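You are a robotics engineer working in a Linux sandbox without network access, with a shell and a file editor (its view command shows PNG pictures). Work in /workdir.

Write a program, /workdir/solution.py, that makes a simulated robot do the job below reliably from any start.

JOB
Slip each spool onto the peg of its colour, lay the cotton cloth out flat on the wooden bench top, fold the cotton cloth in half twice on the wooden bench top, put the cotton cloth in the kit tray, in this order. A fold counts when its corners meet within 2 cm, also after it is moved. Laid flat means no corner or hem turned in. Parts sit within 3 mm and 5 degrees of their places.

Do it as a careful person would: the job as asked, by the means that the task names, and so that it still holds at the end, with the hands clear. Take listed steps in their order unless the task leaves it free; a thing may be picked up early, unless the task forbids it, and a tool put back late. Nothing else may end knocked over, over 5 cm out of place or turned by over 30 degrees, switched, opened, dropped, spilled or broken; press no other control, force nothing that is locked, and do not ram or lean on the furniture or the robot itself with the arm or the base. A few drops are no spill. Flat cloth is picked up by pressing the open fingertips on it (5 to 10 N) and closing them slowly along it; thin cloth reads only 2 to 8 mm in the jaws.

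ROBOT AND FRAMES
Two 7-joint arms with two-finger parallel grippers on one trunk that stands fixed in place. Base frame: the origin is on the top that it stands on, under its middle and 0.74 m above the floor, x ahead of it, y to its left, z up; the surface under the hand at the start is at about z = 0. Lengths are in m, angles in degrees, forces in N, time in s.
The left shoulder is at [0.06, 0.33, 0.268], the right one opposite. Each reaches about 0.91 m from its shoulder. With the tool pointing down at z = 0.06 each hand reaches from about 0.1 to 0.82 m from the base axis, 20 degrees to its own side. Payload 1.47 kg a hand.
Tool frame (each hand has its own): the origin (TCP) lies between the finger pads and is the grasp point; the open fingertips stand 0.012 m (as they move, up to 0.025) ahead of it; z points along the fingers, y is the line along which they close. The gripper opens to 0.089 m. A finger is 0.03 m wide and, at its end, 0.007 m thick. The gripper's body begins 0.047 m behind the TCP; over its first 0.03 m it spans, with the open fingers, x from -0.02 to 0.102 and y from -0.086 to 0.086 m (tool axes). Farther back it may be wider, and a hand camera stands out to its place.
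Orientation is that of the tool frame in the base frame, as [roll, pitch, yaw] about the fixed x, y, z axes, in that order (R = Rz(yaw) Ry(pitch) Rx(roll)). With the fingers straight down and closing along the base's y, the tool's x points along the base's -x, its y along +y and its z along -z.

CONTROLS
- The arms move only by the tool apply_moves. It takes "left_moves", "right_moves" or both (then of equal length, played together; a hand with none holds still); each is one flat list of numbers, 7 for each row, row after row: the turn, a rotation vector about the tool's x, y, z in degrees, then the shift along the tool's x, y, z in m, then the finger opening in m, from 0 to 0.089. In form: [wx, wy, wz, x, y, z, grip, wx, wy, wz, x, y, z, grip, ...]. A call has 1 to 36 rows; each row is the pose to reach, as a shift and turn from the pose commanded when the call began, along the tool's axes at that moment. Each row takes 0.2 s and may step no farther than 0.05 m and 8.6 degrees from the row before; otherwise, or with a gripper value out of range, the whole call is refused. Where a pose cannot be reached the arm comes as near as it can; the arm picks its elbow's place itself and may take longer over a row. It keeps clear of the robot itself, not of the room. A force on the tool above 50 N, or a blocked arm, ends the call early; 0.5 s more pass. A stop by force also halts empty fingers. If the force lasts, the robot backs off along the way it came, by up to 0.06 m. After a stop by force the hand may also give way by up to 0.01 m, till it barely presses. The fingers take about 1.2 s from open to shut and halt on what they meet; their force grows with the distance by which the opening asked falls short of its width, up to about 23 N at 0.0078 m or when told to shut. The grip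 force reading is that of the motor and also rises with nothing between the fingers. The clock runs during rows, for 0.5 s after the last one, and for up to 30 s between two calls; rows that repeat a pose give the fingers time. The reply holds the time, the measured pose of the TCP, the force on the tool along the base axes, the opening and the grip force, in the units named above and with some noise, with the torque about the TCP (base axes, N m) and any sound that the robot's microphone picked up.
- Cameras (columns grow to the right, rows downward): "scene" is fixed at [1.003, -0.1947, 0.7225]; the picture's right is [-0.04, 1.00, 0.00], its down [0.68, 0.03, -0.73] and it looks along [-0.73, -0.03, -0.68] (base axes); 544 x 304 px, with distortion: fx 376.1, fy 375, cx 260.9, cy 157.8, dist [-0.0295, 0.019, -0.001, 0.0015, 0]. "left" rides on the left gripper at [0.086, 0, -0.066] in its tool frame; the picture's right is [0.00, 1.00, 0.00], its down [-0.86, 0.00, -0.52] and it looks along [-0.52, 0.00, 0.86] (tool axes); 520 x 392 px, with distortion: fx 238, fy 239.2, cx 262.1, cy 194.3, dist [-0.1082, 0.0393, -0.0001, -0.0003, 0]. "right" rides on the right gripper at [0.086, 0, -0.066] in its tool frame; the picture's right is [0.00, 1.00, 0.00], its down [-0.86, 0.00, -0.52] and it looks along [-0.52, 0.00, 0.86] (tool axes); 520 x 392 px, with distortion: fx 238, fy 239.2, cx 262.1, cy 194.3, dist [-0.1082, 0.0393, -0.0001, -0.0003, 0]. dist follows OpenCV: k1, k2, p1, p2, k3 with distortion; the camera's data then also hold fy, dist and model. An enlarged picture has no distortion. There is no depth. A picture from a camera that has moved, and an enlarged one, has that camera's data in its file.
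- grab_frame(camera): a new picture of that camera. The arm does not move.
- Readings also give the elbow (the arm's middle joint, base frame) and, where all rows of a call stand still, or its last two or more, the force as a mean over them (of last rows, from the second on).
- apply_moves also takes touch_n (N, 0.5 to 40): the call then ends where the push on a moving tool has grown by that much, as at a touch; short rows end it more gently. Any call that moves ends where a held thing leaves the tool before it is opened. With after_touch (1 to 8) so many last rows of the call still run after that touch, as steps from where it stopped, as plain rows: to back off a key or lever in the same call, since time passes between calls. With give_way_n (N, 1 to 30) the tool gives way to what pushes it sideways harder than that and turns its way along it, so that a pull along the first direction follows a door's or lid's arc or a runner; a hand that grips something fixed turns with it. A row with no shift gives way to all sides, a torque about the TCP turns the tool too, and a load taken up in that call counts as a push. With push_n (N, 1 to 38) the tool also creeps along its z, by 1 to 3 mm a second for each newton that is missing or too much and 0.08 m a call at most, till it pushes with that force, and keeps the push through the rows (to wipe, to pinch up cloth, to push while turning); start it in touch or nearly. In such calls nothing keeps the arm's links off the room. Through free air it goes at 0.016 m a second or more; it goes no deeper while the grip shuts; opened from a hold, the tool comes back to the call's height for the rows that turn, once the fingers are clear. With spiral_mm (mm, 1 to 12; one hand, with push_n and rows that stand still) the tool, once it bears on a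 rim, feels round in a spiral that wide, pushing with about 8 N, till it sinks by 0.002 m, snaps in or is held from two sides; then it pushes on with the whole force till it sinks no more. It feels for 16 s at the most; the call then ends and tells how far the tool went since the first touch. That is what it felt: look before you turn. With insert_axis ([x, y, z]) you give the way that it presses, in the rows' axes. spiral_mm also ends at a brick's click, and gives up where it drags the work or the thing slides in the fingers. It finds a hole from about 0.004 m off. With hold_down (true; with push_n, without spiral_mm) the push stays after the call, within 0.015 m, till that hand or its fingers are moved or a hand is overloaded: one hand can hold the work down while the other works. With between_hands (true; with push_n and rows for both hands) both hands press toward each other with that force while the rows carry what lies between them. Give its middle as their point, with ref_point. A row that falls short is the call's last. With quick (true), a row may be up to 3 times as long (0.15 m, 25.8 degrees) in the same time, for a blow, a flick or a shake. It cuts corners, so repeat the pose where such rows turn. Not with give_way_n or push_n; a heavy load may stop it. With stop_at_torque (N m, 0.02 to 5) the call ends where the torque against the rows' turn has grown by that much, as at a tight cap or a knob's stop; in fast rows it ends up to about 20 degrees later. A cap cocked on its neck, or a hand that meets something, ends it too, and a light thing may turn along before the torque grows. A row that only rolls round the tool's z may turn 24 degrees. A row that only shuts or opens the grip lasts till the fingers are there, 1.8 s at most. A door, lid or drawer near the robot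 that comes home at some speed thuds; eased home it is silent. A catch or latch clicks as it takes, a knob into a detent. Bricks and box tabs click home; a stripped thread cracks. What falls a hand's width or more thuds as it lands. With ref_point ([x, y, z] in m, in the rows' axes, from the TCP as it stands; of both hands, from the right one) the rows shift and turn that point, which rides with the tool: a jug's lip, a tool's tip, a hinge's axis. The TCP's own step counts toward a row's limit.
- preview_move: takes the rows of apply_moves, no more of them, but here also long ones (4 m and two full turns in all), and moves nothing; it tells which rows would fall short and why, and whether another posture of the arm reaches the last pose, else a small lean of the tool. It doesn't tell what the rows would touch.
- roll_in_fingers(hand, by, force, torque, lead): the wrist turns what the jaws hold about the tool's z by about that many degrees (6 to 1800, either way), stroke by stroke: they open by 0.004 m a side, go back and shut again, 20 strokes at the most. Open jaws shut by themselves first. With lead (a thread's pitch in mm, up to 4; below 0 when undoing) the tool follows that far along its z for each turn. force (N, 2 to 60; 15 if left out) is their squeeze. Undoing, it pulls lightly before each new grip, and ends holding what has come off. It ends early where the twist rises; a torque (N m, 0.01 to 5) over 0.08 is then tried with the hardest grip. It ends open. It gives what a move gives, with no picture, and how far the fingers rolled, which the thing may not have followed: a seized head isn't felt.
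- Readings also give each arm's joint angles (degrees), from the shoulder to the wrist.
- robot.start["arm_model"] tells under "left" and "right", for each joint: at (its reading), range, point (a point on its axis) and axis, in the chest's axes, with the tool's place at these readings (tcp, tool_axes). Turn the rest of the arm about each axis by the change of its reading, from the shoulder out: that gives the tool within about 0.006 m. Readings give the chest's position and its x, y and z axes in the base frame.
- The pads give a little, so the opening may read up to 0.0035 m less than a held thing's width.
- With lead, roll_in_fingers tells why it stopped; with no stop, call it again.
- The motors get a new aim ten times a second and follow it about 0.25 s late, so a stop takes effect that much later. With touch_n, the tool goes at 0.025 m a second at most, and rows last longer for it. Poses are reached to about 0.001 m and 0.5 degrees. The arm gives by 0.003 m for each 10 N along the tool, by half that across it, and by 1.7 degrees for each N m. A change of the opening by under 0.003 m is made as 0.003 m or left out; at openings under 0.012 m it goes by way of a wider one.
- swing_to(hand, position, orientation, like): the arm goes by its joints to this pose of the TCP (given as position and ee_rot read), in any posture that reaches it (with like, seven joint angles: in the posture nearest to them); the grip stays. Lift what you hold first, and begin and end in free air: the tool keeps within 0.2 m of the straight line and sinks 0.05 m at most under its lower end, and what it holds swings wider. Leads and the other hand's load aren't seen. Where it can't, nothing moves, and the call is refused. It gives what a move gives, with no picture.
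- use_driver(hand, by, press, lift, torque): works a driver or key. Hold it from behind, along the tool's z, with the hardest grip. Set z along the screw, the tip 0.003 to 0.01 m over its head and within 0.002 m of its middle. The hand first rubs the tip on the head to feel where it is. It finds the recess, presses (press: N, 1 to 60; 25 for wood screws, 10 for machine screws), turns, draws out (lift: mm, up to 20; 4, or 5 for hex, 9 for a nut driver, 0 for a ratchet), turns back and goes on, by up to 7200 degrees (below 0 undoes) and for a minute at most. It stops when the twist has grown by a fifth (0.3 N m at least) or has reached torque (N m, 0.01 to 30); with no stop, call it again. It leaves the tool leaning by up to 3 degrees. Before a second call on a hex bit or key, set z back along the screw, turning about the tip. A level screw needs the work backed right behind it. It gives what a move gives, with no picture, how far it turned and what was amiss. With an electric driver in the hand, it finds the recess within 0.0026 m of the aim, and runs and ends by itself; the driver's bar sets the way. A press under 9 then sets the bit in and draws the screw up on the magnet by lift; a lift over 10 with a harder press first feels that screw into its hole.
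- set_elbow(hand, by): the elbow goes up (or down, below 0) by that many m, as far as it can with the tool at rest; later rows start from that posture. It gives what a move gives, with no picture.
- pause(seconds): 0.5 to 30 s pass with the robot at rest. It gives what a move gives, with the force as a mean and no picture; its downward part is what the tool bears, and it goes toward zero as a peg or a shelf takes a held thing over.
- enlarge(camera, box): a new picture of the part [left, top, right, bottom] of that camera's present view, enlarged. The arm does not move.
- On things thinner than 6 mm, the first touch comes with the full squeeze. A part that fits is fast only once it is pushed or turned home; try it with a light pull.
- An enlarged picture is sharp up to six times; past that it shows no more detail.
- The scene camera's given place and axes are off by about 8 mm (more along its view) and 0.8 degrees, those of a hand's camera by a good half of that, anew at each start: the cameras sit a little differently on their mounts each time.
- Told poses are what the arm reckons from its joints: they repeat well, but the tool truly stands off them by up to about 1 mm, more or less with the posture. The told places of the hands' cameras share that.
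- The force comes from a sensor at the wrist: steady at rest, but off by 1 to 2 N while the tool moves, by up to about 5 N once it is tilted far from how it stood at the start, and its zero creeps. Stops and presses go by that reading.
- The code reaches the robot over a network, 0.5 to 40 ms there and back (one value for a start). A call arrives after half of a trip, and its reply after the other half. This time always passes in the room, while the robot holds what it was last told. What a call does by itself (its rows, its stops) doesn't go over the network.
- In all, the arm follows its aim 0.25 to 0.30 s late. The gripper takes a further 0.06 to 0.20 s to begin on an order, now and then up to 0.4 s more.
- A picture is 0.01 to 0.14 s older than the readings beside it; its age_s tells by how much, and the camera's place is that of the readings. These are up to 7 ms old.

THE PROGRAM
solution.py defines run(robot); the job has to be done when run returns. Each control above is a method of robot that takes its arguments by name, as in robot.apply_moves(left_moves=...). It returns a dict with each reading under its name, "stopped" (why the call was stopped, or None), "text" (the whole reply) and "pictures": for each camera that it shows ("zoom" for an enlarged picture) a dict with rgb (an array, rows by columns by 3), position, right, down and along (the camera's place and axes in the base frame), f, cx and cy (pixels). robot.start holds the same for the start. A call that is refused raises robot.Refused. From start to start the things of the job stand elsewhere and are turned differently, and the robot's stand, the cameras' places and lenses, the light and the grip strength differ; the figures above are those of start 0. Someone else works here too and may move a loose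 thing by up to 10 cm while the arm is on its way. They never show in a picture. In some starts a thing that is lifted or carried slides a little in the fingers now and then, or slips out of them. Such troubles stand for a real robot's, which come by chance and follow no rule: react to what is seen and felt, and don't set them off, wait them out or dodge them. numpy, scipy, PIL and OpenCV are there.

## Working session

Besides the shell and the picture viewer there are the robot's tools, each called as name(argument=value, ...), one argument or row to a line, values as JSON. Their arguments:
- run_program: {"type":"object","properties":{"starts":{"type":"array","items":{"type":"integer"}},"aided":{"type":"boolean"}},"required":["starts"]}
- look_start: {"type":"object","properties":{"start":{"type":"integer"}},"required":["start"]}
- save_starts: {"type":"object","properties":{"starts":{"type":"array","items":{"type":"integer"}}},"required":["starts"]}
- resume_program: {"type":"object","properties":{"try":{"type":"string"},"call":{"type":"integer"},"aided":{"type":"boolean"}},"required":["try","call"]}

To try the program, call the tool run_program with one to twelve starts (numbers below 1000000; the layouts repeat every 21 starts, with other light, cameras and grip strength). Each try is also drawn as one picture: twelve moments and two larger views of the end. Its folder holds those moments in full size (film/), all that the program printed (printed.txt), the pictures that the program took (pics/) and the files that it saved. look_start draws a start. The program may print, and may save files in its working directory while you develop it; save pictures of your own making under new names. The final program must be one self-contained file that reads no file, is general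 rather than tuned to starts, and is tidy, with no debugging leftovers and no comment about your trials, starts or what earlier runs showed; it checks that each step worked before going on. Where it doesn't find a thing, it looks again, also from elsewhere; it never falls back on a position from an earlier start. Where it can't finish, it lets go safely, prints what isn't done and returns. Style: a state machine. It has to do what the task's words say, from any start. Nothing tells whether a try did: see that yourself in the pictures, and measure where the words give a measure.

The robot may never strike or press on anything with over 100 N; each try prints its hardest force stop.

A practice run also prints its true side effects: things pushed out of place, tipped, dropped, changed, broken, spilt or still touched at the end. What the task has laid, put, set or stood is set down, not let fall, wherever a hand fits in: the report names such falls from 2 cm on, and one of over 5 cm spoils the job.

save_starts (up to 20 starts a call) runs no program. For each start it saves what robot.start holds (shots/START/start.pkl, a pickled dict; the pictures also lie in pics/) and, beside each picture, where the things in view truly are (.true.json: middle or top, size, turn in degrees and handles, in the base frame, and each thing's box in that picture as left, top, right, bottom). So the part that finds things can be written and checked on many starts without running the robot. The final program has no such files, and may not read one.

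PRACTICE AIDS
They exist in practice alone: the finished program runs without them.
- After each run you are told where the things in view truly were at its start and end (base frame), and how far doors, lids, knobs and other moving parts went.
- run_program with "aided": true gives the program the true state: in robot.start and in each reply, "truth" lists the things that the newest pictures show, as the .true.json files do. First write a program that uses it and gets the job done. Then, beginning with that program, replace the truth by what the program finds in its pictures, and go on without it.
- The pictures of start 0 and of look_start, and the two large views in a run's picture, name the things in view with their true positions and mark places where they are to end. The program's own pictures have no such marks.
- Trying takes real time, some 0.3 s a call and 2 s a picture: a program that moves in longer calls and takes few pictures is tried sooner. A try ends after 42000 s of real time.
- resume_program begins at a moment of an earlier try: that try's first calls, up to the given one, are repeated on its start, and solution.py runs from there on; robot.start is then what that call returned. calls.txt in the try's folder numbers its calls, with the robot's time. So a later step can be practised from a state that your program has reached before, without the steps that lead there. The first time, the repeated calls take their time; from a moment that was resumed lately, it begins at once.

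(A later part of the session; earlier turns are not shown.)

```bash
cd /workdir; cat src/g_cloth.py
```

```text
# ---------------------------------------------------------------- laying the cloth flat

Grip = collections.namedtuple('Grip', 'cost way state')
Spot = collections.namedtuple('Spot', 'place outward deeper jaws')
Spot.__doc__ = """Where to pinch, the heading from there out over the hem, the shift for a second try, and the opening of the fingers."""


def middle_of(pair):
    return (pair['left'] + pair['right']) / 2


def abreast(middle, heading, span, z, yaws, **more):
    """Waypoints for both hands, `span` apart along `heading` (from right to left); yaws count from that heading."""
    return {h: dict(p=[*(middle + SIDE[h] * towards(heading) * span / 2), z], yaw=heading + yaws[h], **more) for h in HANDS}


def in_turn(*steps):
    return {hand: [step[hand] for step in steps] for hand in steps[0]}


def both(*ways):
    return {hand: list(ways) for hand in HANDS}


class Fingers:
    """Pinching cloth up from the bench, sliding it along under pressed fingertips, and letting go of it."""
    JAWS = 0.05
    ONE_LAYER = 0.0014
    GLIDE = 0.028

    def __init__(self, rig, place):
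        self.rig, self.place = rig, place

    def grips(self, hand, spot, closing, jaws=JAWS, skews=(0,)):
        """The ways to stand the open fingers on this spot, closing along this heading, each with its cost and the arm's state."""
        found, azimuth = [], self.rig.arm[hand].azimuth(spot)
        for side, skew, lean in itertools.product((90, -90), skews, (0, 12, -12, 24, -24)):
            yaw = closing + side + skew
            way = dict(tip=[*(spot + 0.008 * np.sign(lean) * towards(yaw)), 0.008], yaw=yaw, lean=lean * towards(yaw), grip=jaws)
            pose = self.rig.pose_at(hand, way)
            q = self.rig.posture(hand, pose)
            if q is not None:
                found.append(Grip(abs(lean) / 12 + abs(skew) / 12 + abs(wrap(yaw - azimuth - 180)) / 200, way, (pose, q)))
        return found

    def stances(self, grips):
        """The safe ways to use one of these grips for each hand at once, the cheapest for each set of yaws."""
        rig, found = self.rig, set()
        for picks in sorted(itertools.product(*grips.values()), key=lambda picks: sum(grip.cost for grip in picks)):
            ways = {hand: grip.way for hand, grip in zip(grips, picks)}
            yaws = tuple(way['yaw'] for way in ways.values())
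            if yaws not in found and rig.gap_in({hand: grip.state for hand, grip in zip(grips, picks)}) > -0.003:
                state = rig.stance(self.hover(ways))
                if state and rig.can(self.descent(ways), state=state):
                    found.add(yaws)
                    yield ways

    @staticmethod
    def hover(ways):
        return {hand: at_height(way, 0.075, ease=True) for hand, way in ways.items()}

    @staticmethod
    def descent(ways):
        return {hand: [at_height(way, way['tip'][2] + 0.014), way] for hand, way in ways.items()}

    def pinch(self, ways, deeper):
        """From above these waypoints, pinches the cloth up. A hand that stays empty tries again, shifted by `deeper`."""
        rig = self.rig
        for _ in range(3):
            rig.go(self.descent(ways))
            rig.move({h: [dict(rows=5), dict(grip=0.0)] for h in ways}, push_n=7)
            if any(rig.width(h) > 0.018 for h in ways):
                rig.move({h: [dict(rows=2, grip=rig.width(h) * (rig.width(h) > 0.018)), dict(grip=0.0)] for h in ways}, push_n=7)
            rig.move({h: dict(by=[0, 0, 0.014], grip=0.0, rows=2) for h in ways})
            ways = {h: dict(way, tip=np.add(way['tip'], [*deeper[h], 0]), grip=way['grip'] + 0.006)
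                    for h, way in ways.items() if rig.width(h) < self.ONE_LAYER}
            if not ways:
                return
            rig.move({h: [dict(grip=way['grip']), at_height(way, 0.03)] for h, way in ways.items()})
        raise Trouble('the fingers did not get hold of the cloth')

    def carry(self, ways):
        self.rig.go(ways)
        if any(map(self.rig.empty, ways)):
            raise Trouble('the cloth slipped out of the fingers')

    def slide(self, ways, paths, glides=None):
        """Presses the fingertips on the cloth at these waypoints and takes it along the paths. Returns whether they could.

        Glides are made first, just above the cloth.
        """
        rig, hover = self.rig, self.hover(ways)
        descent = {hand: own + (glides[hand] if glides else []) for hand, own in self.descent(ways).items()}
        paths = {hand: [dict(rows=5), *path, dict(rows=2)] for hand, path in paths.items()}
        off = {hand: [dict(by=[0, 0, 0.02]), dict(z=0.11, ease=True)] for hand in ways}
        stages = descent, paths, off
        if not (rig.reach(hover, *stages) if len(ways) == 2 else self.place.alone(*hover.popitem(), *stages)):
            return False
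        rig.go(descent)
        rig.go(paths, push_n=5)
        rig.go(off)
        return True

    def stroke(self, corners, centre, pull=0.0):
        """Strokes a corner for each of these hands outwards, presses it down and pulls it this far. Returns whether they could."""
        out = {h: unit(corner - centre) for h, corner in corners.items()}
        grips = {h: self.grips(h, corners[h] + (pull - 0.01) * out[h], bearing(out[h]) + 90, 0.0) for h in out}
        glides, paths = ({h: [dict(by=[*(length * out[h]), 0], step=step)] for h in out} for length, step in ((self.GLIDE, 0.01), (pull, 0.003)))
        alone = ({h: grip.way} for h in out for grip in sorted(grips[h], key=lambda grip: grip.cost))
        return any(self.slide({h: dict(way, by=[*(-(self.GLIDE + pull) * out[h]), 0]) for h, way in ways.items()}, paths, glides)
                   for ways in (self.stances(grips) if len(out) == 2 else alone))

    def let_go(self, home):
        """Lowers whatever cloth is still held onto the bench, opens the fingers and lifts the hands off."""
        rig = self.rig
        shut = [hand for hand in HANDS if rig.grip[hand] < 0.004]

        def attempt(*choices, **options):
            for ways in choices:
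                with contextlib.suppress(Trouble):
                    return rig.move({hand: ways for hand in shut}, **options)

        if shut:
            middle = np.mean([rig.position(hand) for hand in shut], axis=0)
            if middle[2] > 0.12:
                attempt(*([dict(by=[*(share * (home - middle[:2])), 0], ease=True), dict(z=0.08, ease=True)] for share in (1, 0.5, 0)))
            attempt(dict(z=0.036, step=0.005, ease=True), touch_n=5)
            rig.open(shut, 0.02)
            for hand in shut:
                with contextlib.suppress(Trouble):
                    rig.move({hand: dict(by=-0.04 * rig.axes(hand)[:, 2])})
        rig.rise(HANDS, 0.12)


class Spreading:
    """Hangs the cloth from the corners of a hem and draws it onto the bench till that hem is past the front edge.

    Let go there, the hem falls open by its own weight; then the cloth is slid back onto the bench.
    """
    TAUT = 0.327
    BEYOND = 0.023
    DEPTH = SIZE + 0.014
    THIN = 0.04

    def __init__(self, rig, place, fingers):
        self.rig, self.place, self.fingers = rig, place, fingers
        self.laid = self.drawn = False
        self.area, self.stale = 0.0, 0
        self.dice = np.random.default_rng(0)

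    def lanes(self):
        return self.place.lanes(self.DEPTH, SIZE / 2)

    def home(self):
        return np.array([self.rig.front - self.DEPTH / 2, self.lanes()[0]])

    def expect_layers(self):
        """After a fold that failed, the corners of the outline are several layers thick, so a fresh grip comes first."""
        self.area, self.stale = SIZE ** 2, 4

    @staticmethod
    def spot(corner, first):
        """The spot for the first or the second corner of a hem."""
        bisector, turn = bearing(corner.inward + corner.onward), 45 if first else -45
        inset = 0.014 if corner.clean > 0.4 else 0.022
        return Spot(corner.place + inset * towards(bisector - turn) + (Fingers.JAWS / 2 + 0.005) * towards(bisector + turn),
                    bisector + turn + 180, 0.005 * towards(bisector), Fingers.JAWS)

    def top_layer(self, cloth):
        """Two spots some way apart within the outline, for light pinches that take only what lies on top."""
        inner = cloth.inner(0.022)
        axis = np.linalg.eigh(np.cov(cloth.outline.T))[1][:, 1]
        for turn in (0, 40, -40) if len(inner) else ():
            along, aside = towards(bearing(axis) + turn), self.dice.uniform(-0.06, 0.06)
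            places = [inner[np.linalg.norm(inner - cloth.centre - aside * perp(along) - k * along, axis=1).argmin()] for k in (-0.115, 0.115)]
            yield [Spot(place, bearing(along) - 90, 0.004 * unit(cloth.centre - place), self.THIN) for place in places]

    def choices(self, cloth):
        """Pairs of spots to hang the cloth from, as (worth, first, second), the best first.

        A nearly flat cloth is taken by its worst corners. The longer it has not opened up, the more a fresh grip is worth.
        """
        def sideways(a, b):
            forward, sideward = perp(unit(a.place - b.place))
            return 0.3 * self.laid * (abs(sideward) - max(forward, 0))

        nearly = cloth.area > (0.85 if self.stale else 0.96) * SIZE ** 2
        hems = nearly and cloth.flawed_hems() or cloth.hems()
        pairs = [(worth + sideways(a, b), self.spot(a, True), self.spot(b, False)) for worth, a, b in hems]
        if self.stale and not nearly:
            pairs += [(1 + 0.6 * self.stale, *spots) for spots in self.top_layer(cloth)]
        return sorted((pair for pair in pairs if max(spot.place[0] for spot in pair[1:]) < self.rig.front - 0.005), key=lambda pair: -pair[0])

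    def spread(self, cloth, skip):
        """Lays the cloth by the likeliest pair of spots; if both hands cannot get at it, draws one corner nearer."""
        self.stale = 0 if cloth.area > self.area + 0.01 else self.stale + 1
        self.area = cloth.area
        pairs = self.choices(cloth)
        for worth, a, b in pairs[skip:7]:
            if self.drawn or self.laid or skip or worth > pairs[0][0] - 0.25:
                if dist(a.place, b.place) > 0.15 and any(self.lay_by(*share) for share in self.shares(a, b)):
                    self.stale = -1 if a.jaws == self.THIN else self.stale
                    return
        home, pulls = self.home(), []
        for _, a, b in sorted(cloth.hems(), key=lambda hem: -hem[0])[:1]:
            ends = self.shares(a, b)[0][1]
            for hand in sorted(HANDS, key=lambda h: -self.awkward(h, ends[h].place)):
                pulls.append((ends[hand], ends[hand] is a, home + [-0.02, 0.14 * SIDE[hand]]))
        pulls += [(corner, True, home) for corner in sorted(cloth.corners(), key=lambda corner: -corner.clean)]
        pulls.sort(key=lambda pull: unit(pull[2] - pull[0].place) @ unit(pull[0].place - cloth.centre) < -0.1)
        if not any(self.draw(*pull) for pull in pulls if pull[0].place[0] < self.rig.front):
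            raise Trouble('no corner of the cloth is in reach')

    def awkward(self, hand, place):
        return self.place.strain(hand, place, 0.26, 0.6) + self.place.strain(OTHER[hand], place, 0.28, np.inf)

    @staticmethod
    def shares(a, b):
        """The ways to share out the ends of a hem between the hands, each with the heading that the hem then faces."""
        leftwards = unit(b.place - a.place)[1]
        ways = [(leftwards + 0.35, 0, dict(left=b, right=a)), (-leftwards - 0.35, 180, dict(left=a, right=b))]
        return [way[1:] for way in sorted(ways, key=lambda way: -way[0]) if way[0] > -0.95]

    def hoist(self, ways, middle, span, yaws):
        """From these pinches up into the hang, turning the line between the hands on the way."""
        tips = {h: np.array(ways[h]['tip'][:2]) for h in HANDS}
        heading = 90 + wrap(bearing(tips['left'] - tips['right']) - 90)
        first, last = np.array([*middle_of(tips), heading, dist(*tips.values())]), np.array([*middle, 90, span])
        steps = [{h: dict(z=0.1, grip=0.0, ease=True) for h in HANDS}]
        for share in np.linspace(0, 1, 3 + int(abs(heading - 90) / 40))[1:]:
            x, y, turned, apart = first + share * (last - first)
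            own = {h: yaws[h] - (1 - share) * wrap(yaws[h] + heading - ways[h]['yaw']) for h in HANDS}
            steps.append(abreast(np.array([x, y]), turned, apart, 0.1 + 0.275 * share ** 0.6, own, lean=(0, 0), ease=True))
        return in_turn(*steps)

    def lay_by(self, facing, spots):
        """Lays the cloth by these two spots. Returns whether the hands could get at them.

        Only a cloth that hangs wide and long is let go past the edge: a bunched one could pull itself off the bench.
        """
        rig, fingers = self.rig, self.fingers
        span = np.clip(dist(spots['left'].place, spots['right'].place) - 0.008, 0.155, 0.29)
        grips = {h: fingers.grips(h, spot.place, spot.outward, spot.jaws, (0, 25, -25)) for h, spot in spots.items()}
        stretch = {'left': dict(by=[0, 0.345 - span, 0], ease=True)}
        off = both(dict(grip=0.03, rows=3), dict(by=[0.012, 0, 0.035], step=0.015), dict(z=0.11, ease=True))
        for ways, lane in ((ways, lane) for ways in itertools.islice(fingers.stances(grips), 14) for lane in self.lanes()[:7:3]):
            yaws = {h: ways[h]['yaw'] + facing - spots[h].outward - 90 for h in HANDS}
            hang = self.hoist(ways, [rig.front - 0.27, lane + (span - self.TAUT) / 2], span, yaws)
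            stages = fingers.descent(ways), hang, stretch, self.lay_path(lane, yaws, self.TAUT, self.BEYOND), off
            if rig.reach(fingers.hover(ways), *stages):
                break
        else:
            return False
        fingers.pinch(ways, {h: spot.deeper for h, spot in spots.items()})
        fingers.carry(hang)
        for force in (1.2, 2.5):
            if span < 0.3:
                rig.move({'left': dict(by=[0, 0.345 - span, 0], ease=True)}, touch_n=force)
                span = dist(rig.position('left'), rig.position('right'))
        depth = hanging_depth(self.place.eyes.scene(), *(rig.position(h) + fingertips(rig.pose(h)) for h in HANDS))
        ample = span * depth > 0.65 * SIZE ** 2 or span > 0.32 and self.area > 0.55 * SIZE ** 2
        ends = (self.BEYOND, -0.07) if ample else (-0.07, -0.12)
        paths = [self.lay_path(lane, yaws, span - 0.003, beyond, lean) for beyond in ends for lean in (22, 10)]
        fingers.carry(next((path for path in paths if rig.can(path, off)), paths[0]))
        rig.move(off)
        self.place.cloth_at, self.laid, self.drawn = np.array([rig.front - 0.15, lane]), True, False
        return True

    def lay_path(self, lane, yaws, span, beyond, lean=22):
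        """From the hang down onto the bench, till the fingertips are this far beyond its front edge."""
        def at(x, z, lean, **more):
            return abreast(np.array([x, lane]), 90, span, z, yaws, lean=(lean, 0), ease=True, **more)

        end = self.rig.front + beyond - 0.009
        start = max(end - 0.345, 0.285)
        return in_turn(at(start, 0.365, 0, step=0.025), at(start, 0.365, 0, rows=6), at(start + 0.02, 0.335, 0, step=0.02),
                       at(start + 0.07, 0.305, 0, step=0.025), at(end - 0.03, 0.075, lean, step=0.035), at(end, 0.032, lean, step=0.015))

    def draw(self, corner, first, target):
        """Draws a corner towards the target with one hand."""
        rig, fingers = self.rig, self.fingers
        inward = unit(corner.inward + corner.onward)
        spots = [self.spot(corner, first)[:2], self.spot(corner, not first)[:2], (corner.place + 0.03 * inward, bearing(inward) + 90)]
        t = unit(target - corner.place)
        end = corner.place + t * np.clip(0.6 * dist(target, corner.place), 0.1, 0.28)
        turn = np.clip(wrap(bearing(t) - bearing(-inward)), -50, 50)
        options = [(grip.cost + 0.5 * rank, hand, grip.way) for rank, spot in enumerate(spots) for hand in HANDS for grip in fingers.grips(hand, *spot)]
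        for (_, hand, way), share in itertools.product(sorted(options, key=lambda option: option[0]), (1, 0)):
            yaw = way['yaw'] + share * turn
            path = {hand: [dict(z=0.07, grip=0.0, step=0.02, ease=True),
                           dict(p=[*(end - 0.04 * t), 0.07], yaw=yaw, lean=(0, 0), step=0.025, ease=True),
                           dict(p=[*end, 0.031], step=0.02, ease=True)]}
            if self.place.alone(hand, fingers.hover({hand: way})[hand], fingers.descent({hand: way}), path):
                fingers.pinch({hand: way}, {hand: 0.005 * inward})
                rig.go(path)
                rig.move({hand: [dict(grip=0.025, rows=2), dict(z=0.11, ease=True)]})
                self.place.cloth_at, self.laid, self.drawn = (self.place.cloth_at + end) / 2, False, True
                return True
        return False

    def hauls(self, cloth):
        """How far each of the rear corners has to go back for the whole cloth to fit on the bench."""
        ahead = np.array([cloth.outline[np.argmax(cloth.outline @ [-1, SIDE[h]]), 0] for h in HANDS]) - self.rig.front + self.DEPTH
        return dict(zip(HANDS, ahead if np.ptp(ahead) < 0.04 else [ahead.mean()] * 2))

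    def haul(self, cloth):
        """Slides a cloth that hangs over the front edge back onto the bench, by its rear corners."""
        rig, shifts = self.rig, self.hauls(cloth)
        extra = max(0.015 - min(shifts.values()), 0)
        for inset, turn in itertools.product((0.025, 0.045), (0, 60, -60)):
            inner, ways, paths = cloth.inner(inset), {}, {}
            for h in HANDS if len(inner) else ():
                spot, by = inner[np.argmax(inner @ [-1, SIDE[h]])], [-shifts[h] - extra, 0.002 * SIDE[h]]
                yaw = rig.arm[h].azimuth(spot) + 180 + SIDE[h] * turn
                leans = [rig.arm[h].ease(np.array([*place, 0.03, yaw, 0, 0, 0]), 21)[4:6] for place in (spot, spot + by)]
                ways[h] = dict(tip=[*spot, 0.008], yaw=yaw, lean=max(leans, key=np.linalg.norm), grip=0.012)
                paths[h] = [dict(by=[*by, 0], step=0.008)]
            if ways and any(self.fingers.slide({h: ways[h] for h in hands}, {h: paths[h] for h in hands})
                            for hands in [HANDS] + [[h] for h in HANDS] * (inset > 0.03 and turn < 0)):
                self.place.cloth_at = self.place.cloth_at - [sum(shifts.values()) / 4, 0]
                return
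        raise Trouble('the rear of the cloth is out of reach')

    def smooth(self, corners):
        """Strokes the curl out of the corners, two at a time. Those of the shorter diagonal are drawn apart, to square the cloth."""
        long, short = sorted((corners[::2], corners[1::2]), key=lambda ends: -dist(*ends))
        for ends, pull in ((long, 0.0), (short, min((dist(*long) - dist(*short)) / 3, 0.008))):
            ends = sorted(ends, key=lambda corner: -corner[1])
            if not self.fingers.stroke(dict(zip(HANDS, ends)), corners.mean(0), pull):
                for corner in ends:
                    any(self.fingers.stroke({hand: corner}, corners.mean(0)) for hand in HANDS[::-1])
```

```bash
cd /workdir; cat src/h_folds.py src/i_job.py
```

```text
# ---------------------------------------------------------------- folding and stowing

def ends_of(corners):
    """The rear and the front corners of a rectangle, each as a dict by hand."""
    pairs = min((np.roll(corners, k, axis=0) for k in range(4)), key=lambda c: unit(c[0] + c[1] - c[2] - c[3])[0]).reshape(2, 2, 2)
    return [dict(zip(('right', 'left'), sorted(pair, key=lambda corner: corner[1]))) for pair in pairs]


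def sideways(tips, z, heading=90, tilt=52, roll=0, toe=0, **more):
    """Waypoints for tilted hands that point at each other, `heading` running from the right one to the left one.

    Without roll, one finger of each lies above the other, and the cameras are on the side where the held cloth trails.
    Tilt and toe may be given for each hand.
    """
    ways = {}
    for h, tilt, toe in zip(HANDS, np.broadcast_to(tilt, 2), np.broadcast_to(toe, 2)):
        yaw, lean = heading - 90 - SIDE[h] * (roll + toe), tilt * towards(heading - 90 - SIDE[h] * (90 + toe))
        ways[h] = dict(p=[*tips[h], z] - finger_reach(0) * tool_axes(yaw, *lean)[:, 2], yaw=yaw, lean=lean, **more)
    return ways


def held(span, setting, **more):
    """Waypoints for hands that hold an edge of the cloth between them: its middle, its heading, the roll, two tilts and two toes."""
    x, y, z, heading, roll, *angles = setting
    tips = {h: [x, y] + SIDE[h] * towards(heading) * span / 2 for h in HANDS}
    return sideways(tips, z, heading, angles[:2], roll, angles[2:], grip=0.0, **more)


class Brink:
    """Layers of cloth stay in register if they are clamped by their faces, so their end is slid out over the bench's front edge."""
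    STICK_OUT = 0.025
    FINGER_LINE = 0.021
    DEEP = 0.022
    TOE = 6
    JAWS, JAMMED = 0.08, 0.006

    def __init__(self, rig, place, fingers):
        self.rig, self.place, self.fingers = rig, place, fingers
        self.sides = dict.fromkeys(HANDS, 0.0)

    def stick_out(self, corner):
        return corner[0] - self.rig.front

    def ends(self, corners, length):
        """The rear and front corners of a cloth of about this length. Those that droop over the edge are placed as if they did not."""
        rear, front = ends_of(corners)
        for h in HANDS:
            seen = dist(front[h], rear[h])
            if self.stick_out(front[h]) < 0.003:
                self.sides[h] = seen
            known = self.sides[h] if abs(self.sides[h] - length) < 0.02 else length + 0.002
            front[h] = rear[h] + unit(front[h] - rear[h]) * max(seen, known)
        return rear, front

    def ready(self, front, tries):
        """Whether both corners stick out far enough, and not too far. An end that stays slanted is accepted after a few tries."""
        return all(-0.0075 < self.stick_out(corner) - self.STICK_OUT < 0.0075 + 0.005 * tries for corner in front.values())

    def ideal(self, lane, length):
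        """The rear and front corners of a cloth folded to this length, with its end sticking out."""
        x = self.rig.front + self.STICK_OUT
        return [{h: np.array([x - back, lane + SIDE[h] * SIZE / 4]) for h in HANDS} for back in (length, 0)]

    def bring(self, rear, front):
        """Slides the folded cloth till its front end sticks out evenly."""
        end = middle_of(front)
        run = unit(end - middle_of(rear) + dist(end, middle_of(rear)) * perp(unit(front['right'] - front['left'])))
        out, inset = self.stick_out(end), max(0.065, self.stick_out(end) + 0.035)
        spot = end - inset * run
        slant = abs((front['left'] - front['right']) @ run)
        shift = self.STICK_OUT + max(slant / 2 - 0.004, 0) - out + inset * (run[0] - 1)
        for hand, yaw in itertools.product(HANDS[::-1], (180, 90, 270)):
            way = dict(tip=[*spot, 0.012], yaw=yaw + bearing(run), lean=(0, 0), grip=OPEN)
            if self.fingers.slide({hand: way}, {hand: [dict(by=[shift, 0, 0], yaw=yaw, step=0.006, rows=4)]}):
                self.place.cloth_at = self.place.cloth_at + [shift, 0]
                return
        raise Trouble('the end of the cloth is out of reach')

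    def tips(self, front):
        return {h: np.array([self.rig.front + self.FINGER_LINE, front[h][1] - SIDE[h] * self.DEEP]) for h in HANDS}

    def stages(self, front):
        """The waypoints for clamping these corners: hover, slip the fingers over them, shut.

        The fingers go in further at first, so that the lower ones rise straight up and unbend a corner that droops.
        """
        def at(out, aside, z, grip=self.JAWS, **more):
            return sideways({h: tip + [out, SIDE[h] * aside] for h, tip in self.tips(front).items()}, z, toe=self.TOE, grip=grip, **more)

        enter = in_turn(at(0.015, 0.035, -0.01), at(0, 0.028, -0.01, step=0.01), at(0, -0.022, -0.01, step=0.013))
        return at(0.025, 0.04, 0.073), enter, in_turn(at(0, 0, 0.003, 0.03, rows=6), at(0, 0, 0.003, 0.0))

    def clamp(self, front, *stages):
        """Clamps these corners, if the stages can follow. Returns whether it did."""
        rig = self.rig
        hover, enter, shut = self.stages(front)
        if not rig.reach(hover, enter, shut, *stages):
            return False
        try:
            rig.go(enter)
            self.fingers.carry(shut)
            if max(map(rig.width, HANDS)) > self.JAMMED:
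                raise Trouble('a corner is doubled up between the fingers')
        except Trouble:
            rig.move({h: [dict(grip=self.JAWS), enter[h][0], hover[h]] for h in HANDS})
            raise
        return True

    def allows(self, front, *stages):
        hover, *more = self.stages(front)
        state = self.rig.stance(hover)
        return bool(state and self.rig.can(*more, *stages, state=state))

    @staticmethod
    def release(heading, out, up):
        """Opens the fingers and draws the lower ones out from under the cloth."""
        return {h: [dict(grip=0.018), dict(by=[*(out * SIDE[h] * towards(heading)), up], step=0.01), dict(by=[0, 0, 0.065])] for h in HANDS}


class Folding:
    """The two folds."""
    DRAW_DOWN = [(0.235, 0.195, 0), (0.145, 0.168, 0), (0.085, 0.125, 3), (0.015, 0.048, 10), (0, 0.028, 10)]
    TURN_OVER = [(0.003, 0.012), (0.06, 0.024), (0.2, 0.065), (0.35, 0.114), (0.5, 0.162),
                 (0.56, 0.162), (0.7, 0.117), (0.82, 0.079), (0.94, 0.04), (1, 0.0195)]

    def __init__(self, rig, place, fingers, brink):
        self.rig, self.place, self.fingers, self.brink = rig, place, fingers, brink

    def first(self, corners):
        """Pinches the cloth up along its middle line and draws the hanging halves onto the bench, to lie square to its front edge.

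        If it can be done, the front half goes underneath: its corners curl downwards and so do not catch on the bench.
        """
        rig, fingers = self.rig, self.fingers
        middles = (corners + np.roll(corners, 1, axis=0)) / 2
        lines = sorted(((middles[k], middles[k - 2]) for k in range(4)), key=lambda ends: (ends[0] - ends[1]) @ [1, -2])
        lanes = list(itertools.islice(filter(self.workable, self.place.lanes(SIZE + 0.012, SIZE / 4 + 0.01)), 3))
        off = both(dict(grip=0.02), dict(by=[0, 0.035, 0.008], rows=3), dict(z=0.12, lean=(0, 0), ease=True))
        for left, right in lines[:3]:
            across, middle, span = unit(left - right), (left + right) / 2, dist(left, right) - 0.032
            heading = bearing(across) % 360
            stances = fingers.stances({h: fingers.grips(h, middle + SIDE[h] * across * span / 2, heading + 90, 0.045) for h in HANDS})
            for slant, lane, ways in itertools.product((0, 25, 35), lanes, stances):
                centre = np.array([rig.front - 0.012 - SIZE / 2, lane])
                lift, lay = self.draw_down(middle, heading, span - 0.003, {h: ways[h]['yaw'] - heading for h in HANDS}, centre, slant)
                if rig.reach(fingers.hover(ways), fingers.descent(ways), lift, lay, off):
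                    fingers.pinch(ways, {h: -0.004 * SIDE[h] * across for h in HANDS})
                    fingers.carry(lift)
                    fingers.carry(lay)
                    rig.move(off)
                    self.place.cloth_at = centre
                    return
        raise Trouble('there is no way to make the first fold')

    def draw_down(self, middle, heading, span, yaws, centre, slant):
        """One stage that lifts the middle line and turns it square to the front edge, and one that lays the halves down to the left.

        With a slant, the left hand keeps its wrist away from the right arm.
        """
        def at(to_go):
            return centre + [0, SIZE / 4 - 0.01 - to_go]

        start, top = at(self.DRAW_DOWN[0][0]), self.DRAW_DOWN[0][1] + 0.015
        lift = [abreast(middle + (start - middle) * share ** 2, heading + (180 - heading) * share, span, top, yaws, grip=0.0, step=0.028, ease=True)
                for share in np.linspace(0, 1, 2 + int(abs(180 - heading) / 15))]
        lay = [abreast(at(to_go), 180, span, z, yaws, lean=(0, -lean), step=0.022, ease=True, rows=1 if k else 5)
               for k, (to_go, z, lean) in enumerate(self.DRAW_DOWN)]
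        for step in lift[1:] + lay[:-2] if slant else ():
            step['left']['lean'] = 0, -slant
        return in_turn(*lift), in_turn(*lay)

    def workable(self, lane):
        """Whether the second fold can be made in this lane, even if the cloth lies a little off."""
        ends = (self.brink.ideal(lane + off, SIZE + 0.008) for off in (-0.012, 0.012))
        return all(any(self.brink.allows(front, *stages) for stages in self.turn_overs(rear, front)) for rear, front in ends)

    def turn_overs(self, rear, front):
        """Ways to turn the clamped end over onto the rear end and let go of it."""
        brink = self.brink
        first = brink.tips(front)
        last = {h: rear[h] + [brink.stick_out(front[h]) - brink.FINGER_LINE, -SIDE[h] * (brink.DEEP + 0.003)] for h in HANDS}
        for bulge, tilt in itertools.product((12, 0), (48, 42, 36)):
            path = [sideways({h: first[h] + k * (last[h] - first[h]) for h in HANDS}, z, tilt=52 + bulge * np.sin(np.pi * k) + (tilt - 52) * k,
                             roll=180 * k, toe=brink.TOE * (1 - k), grip=0.0, step=0.018) for k, z in self.TURN_OVER]
            yield in_turn(*path), brink.release(90, 0.035, 0.013)

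    def dragged(self, corner):
        """How far forward this corner of the lower half has been dragged, as the right hand sees it shortly before landing."""
        with contextlib.suppress(Trouble):
            for seen in Cloth(self.place.eyes.wide('right'), corner, 0.075).corners():
                if seen.clean > 0.2 and dist(seen.place, corner) < 0.03:
                    return np.clip(seen.place[0] - corner[0], 0.0, 0.024)
        return 0.005

    def second(self, rear, front):
        for path, release in self.turn_overs(rear, front):
            if self.brink.clamp(front, path, release):
                self.fingers.carry({h: own[:-2] for h, own in path.items()})
                landings = [{h: [dict(way, by=[shift, 0, 0]) for way in own[-2:]] for h, own in path.items()}
                            for shift in (self.dragged(rear['right']), 0)]
                self.fingers.carry(landings[0] if self.rig.can(landings[0], release) else landings[1])
                self.rig.move(release)
                self.place.cloth_at = middle_of(rear) + [SIZE / 4, 0]
                return
        raise Trouble('there is no way to make the second fold')


class Stowing:
    """Turns the folded cloth so that its open end sticks out, clamps all layers there, and lays it in the tray."""
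    LIFT = [(0.001, 0.012, 0, 52, Brink.TOE), (0.01, 0.024, 8, 52, Brink.TOE), (0.08, 0.11, 50, 58, 0), (0.15, 0.19, 90, 60, 0)]
    LAY = [(0.19, 0.24), (0.19, 0.18), (0.15, 0.135), (0.1, 0.1), (0.05, 0.065), (0.015, 0.04), (0, 0.025)]
    LAG = 13

    def __init__(self, rig, place, fingers, brink):
        self.rig, self.place, self.fingers, self.brink = rig, place, fingers, brink

    def workable(self, lane):
        """Whether the cloth can be taken to the tray from this lane, even if it lies a little off."""
        brink = self.brink
        fronts = (brink.ideal(lane + off, SIZE / 2)[1] for off in (-0.01, 0.01))
        return all(brink.allows(front) and any(brink.allows(front, *stages) for stages in self.journeys(front)) for front in fronts)

    def turn_round(self, rear, front):
        rig, centre = self.rig, (middle_of(rear) + middle_of(front)) / 2
        askew = bearing(middle_of(front) - middle_of(rear))
        for lane in filter(self.workable, self.place.lanes(SIZE / 2 + 0.012, SIZE / 4 + 0.01, centre[1])[:10]):
            pivot = np.array([rig.front - 0.155, self.place.lanes(0.29, 0.13, lane)[0]])
            end = np.array([rig.front - SIZE / 4 - 0.005, lane])
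            for hand, sense in itertools.product(HANDS[::-1], (1, -1)):
                yaw = 90 * round(rig.arm[hand].azimuth(pivot) / 90) + 180 - 90 * sense
                way = dict(tip=[*centre, 0.014], yaw=yaw + askew, lean=(0, 0), grip=OPEN)
                path = [dict(by=[*(pivot - centre), 0], yaw=yaw, step=0.009), *(dict(yaw=yaw + sense * (turn + self.LAG), rows=10) for turn in (55, 118, 180)),
                        dict(by=[*(end - pivot), 0], step=0.008)]
                if self.fingers.slide({hand: way}, {hand: path}):
                    self.place.cloth_at = end
                    return
        raise Trouble('there is no way to turn the folded cloth round')

    def layings(self, span):
        """Ways to lay the hanging cloth in the large compartment, as the first and the last setting of the hands.

        The squarest and most central come first; the later ones leave the right hand more room.
        """
        rig, tray, (run, height) = self.rig, self.place.tray, self.LAY[0]
        square = (bearing(tray.along) - 45) % 90 + 45
        headings = sorted((abs(askew) / 6 + abs(axis + askew - 90) / 30, axis + askew)
                          for axis in (square - 90, square, square + 90) for askew in (0, 8, -8, 15, -15))
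        bays = tray.bay + np.array([[0, 0], [0.016, -0.008], [-0.008, -0.018], [0.026, -0.016]])
        for bay, (_, heading), (roll, rolled) in itertools.product(bays, headings[:7], ((140, 180), (90, 0))):
            start, end = (bay + (SIZE / 4 - 0.008 - to_go) * towards(heading - 90 + rolled) for to_go in (run, 0))
            lasts = (np.array([*end, self.LAY[-1][1], heading, rolled, left, right, 0, 0]) for right in (24, 32, 42) for left in (46, 34))
            for last in itertools.islice((last for last in lasts if rig.stance(held(span, last), spare=0.004)), 4):
                left, right = last[5:7]
                firsts = (np.array([*start, height, heading, roll, *angles])
                          for angles in ((left, right, 0, 0), (left, 50, 0, 20), (left, 40, 0, -25), (left, 55, 0, -45), (60, 50, 30, 20)))
                for first in itertools.islice((first for first in firsts if rig.stance(held(span, first), spare=0.01)), 2):
                    yield first, last

    def journeys(self, front):
        """Ways to carry the clamped cloth to the tray, lay it down and let go of it."""
        tips, (run, height) = self.brink.tips(front), self.LAY[0]
        (x, y), span = middle_of(tips), dist(*tips.values()) - 0.006
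        lift = [[x - back, y, z, 90, roll, tilt, tilt, toe, toe] for back, z, roll, tilt, toe in self.LIFT]
        for first, last in self.layings(span):
            top = np.array([*lift[-1][:2], height, 90, first[4], 52, 52, 0, 0])
            over = [top + np.r_[[k] * 5, [min(2 * k, 1)] * 4] * (first - top) for k in np.linspace(0, 1, 5)]
            lay = [np.insert(np.delete(last + to_go / run * (first - last), 2), 2, z) for to_go, z in self.LAY]
            yield (in_turn(*(held(span, setting, step=0.021) for setting in lift + over)),
                   in_turn(*(held(span, setting, step=0.016, rows=1 if k else 6) for k, setting in enumerate(lay))),
                   self.brink.release(last[3], 0.027, 0.027))

    def stow(self, front):
        for journey, lay, release in self.journeys(front):
            if self.brink.clamp(front, journey, lay, release):
                self.fingers.carry(journey)
                self.place.cloth_at = self.place.tray.bay
                self.fingers.carry(lay)
                self.rig.move(release)
                return
        raise Trouble('there is no way to carry the cloth to the tray')


# ---------------------------------------------------------------- the state machine

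class Job:
    """Each state is a method that returns the name of the next state; a step with the cloth returns nothing and is followed by 'inspect'."""
    LIMITS = dict(survey=3, mount_spools=12, feel_edge=6, inspect=160, spread=45, haul=40, smooth=12, fold_once=8, bring_out=24,
                  fold_twice=8, turn_round=6, stow=6, finish=2)
    SHAPES = dict(spread=((0.34, 0.38), (0.342, 0.38), 0.014), flat=((0.342, 0.38), (0.342, 0.38), 0.009),
                  strip=((0.165, 0.186), (0.34, 0.372), 0.02), packet=((0.16, 0.19), (0.16, 0.192), 0.02),
                  stowed=((0.13, 0.195), (0.155, 0.205), 0.025))
    PATIENCE = 8

    def __init__(self, robot):
        self.rig = Rig(robot)
        self.place = Workplace(self.rig)
        self.fingers = Fingers(self.rig, self.place)
        self.spreading, self.brink = (part(self.rig, self.place, self.fingers) for part in (Spreading, Brink))
        self.folding, self.stowing = (part(self.rig, self.place, self.fingers, self.brink) for part in (Folding, Stowing))
        self.visits = collections.Counter()
        self.cloth = self.corners = self.ends = None
        self.form, self.failures, self.steps = 'spread', 0, []
        self.done = dict.fromkeys(('spools on their pegs', 'cloth folded twice', 'cloth in the tray'), False)

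    def survey(self):
        self.place.survey(aside=0.03 * (self.visits['survey'] - 1))
        return 'mount_spools'

    def mount_spools(self):
        view = self.place.see_tray(wide=self.visits['mount_spools'] > 3)
        tray, spools = self.place.tray, Spools(self.rig, self.place)
        empty = [colour for colour in tray.colours if colour not in tray.filled]
        self.done['spools on their pegs'] = not empty
        if not empty:
            return 'feel_edge'
        if not tray.loose:
            spools.stand_up(view, empty[0])
        while tray.loose:
            spools.mount(tray.loose.pop(0))
        return 'mount_spools'

    def feel_edge(self):
        self.place.feel_front()
        return 'inspect'

    def inspect(self):
        """Looks at the cloth, checks that it has the form that the step before was to give it, and picks the next step."""
        self.cloth = self.place.see_cloth(0.17 if self.form in ('packet', 'stowed') else 0.25, 0 if self.spreading.laid else None)
        self.place.mind_tray()
        tray, folded = self.place.tray, self.form not in ('spread', 'flat')
        overhangs, inside = self.cloth.outline[:, 0].max() > self.rig.front - 0.003, tray.holds(self.cloth.outline)
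        if self.form == 'packet' and tray.distance(self.cloth.centre) < 0.04:
            self.form = 'stowed'
        self.corners = self.cloth.rectangle(*self.SHAPES[self.form], droop=0.02 * (overhangs and folded))
        if self.corners is None or self.failures >= 3 or self.form == 'stowed' and not inside:
            if folded:
                self.spreading.expect_layers()
            self.form, self.corners = 'spread', None
        self.done.update({'cloth folded twice': self.form in ('packet', 'stowed'), 'cloth in the tray': inside})
        if self.form == 'stowed':
            return 'finish'
        return self.after_folding() if self.form in ('strip', 'packet') else self.before_folding(overhangs)

    def before_folding(self, overhangs):
        if overhangs and self.failures < 2 and self.steps[-2:] != ['haul'] * 2 and max(self.spreading.hauls(self.cloth).values()) > -0.03:
            return 'haul'
        return 'spread' if self.corners is None else 'fold_once' if self.form == 'flat' else 'smooth'

    def after_folding(self):
        self.ends = self.brink.ends(self.corners, SIZE if self.form == 'strip' else SIZE / 2)
        if self.steps[-1] == 'fold_twice':
            return 'turn_round'
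        if not self.brink.ready(self.ends[1], tries=self.steps[-2:].count('bring_out')):
            return 'bring_out'
        return 'fold_twice' if self.form == 'strip' else 'stow'

    def spread(self):
        self.spreading.spread(self.cloth, skip=self.failures % 3)

    def haul(self):
        self.spreading.haul(self.cloth)

    def smooth(self):
        self.spreading.smooth(self.corners)
        self.form = 'flat'

    def fold_once(self):
        self.folding.first(self.corners)
        self.form = 'strip'

    def bring_out(self):
        self.brink.bring(*self.ends)

    def fold_twice(self):
        self.folding.second(*self.ends)
        self.form = 'packet'

    def turn_round(self):
        self.stowing.turn_round(*self.ends)

    def stow(self):
        self.stowing.stow(self.ends[1])

    def finish(self):
        self.rig.reach({hand: self.place.parked(hand) for hand in HANDS})
        return 'end'

    def recover(self, state):
        """Lets go of what is held, and returns the state to go on with."""
        early = state in ('survey', 'mount_spools', 'feel_edge')
        with contextlib.suppress(Trouble):
            if early:
                self.rig.rise(HANDS, 0.13)
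            else:
                self.failures += 1
                self.fingers.let_go(self.spreading.home())
        return state if early or state == 'finish' else 'inspect'

    def run(self):
        state = 'survey'
        while self.visits[state] < self.LIMITS.get(state, 0) and self.failures < self.PATIENCE:
            self.visits[state] += 1
            try:
                following = getattr(self, state)()
                if following is None:
                    self.steps.append(state)
                    self.failures = 0
                state = following or 'inspect'
            except Trouble as trouble:
                print(f'{state}: {trouble}')
                state = self.recover(state)
        missing = [part for part, done in self.done.items() if not done]
        print('Not done: ' + ', '.join(missing) if missing else 'The job is done.')


def run(robot):
    Job(robot).run()
```

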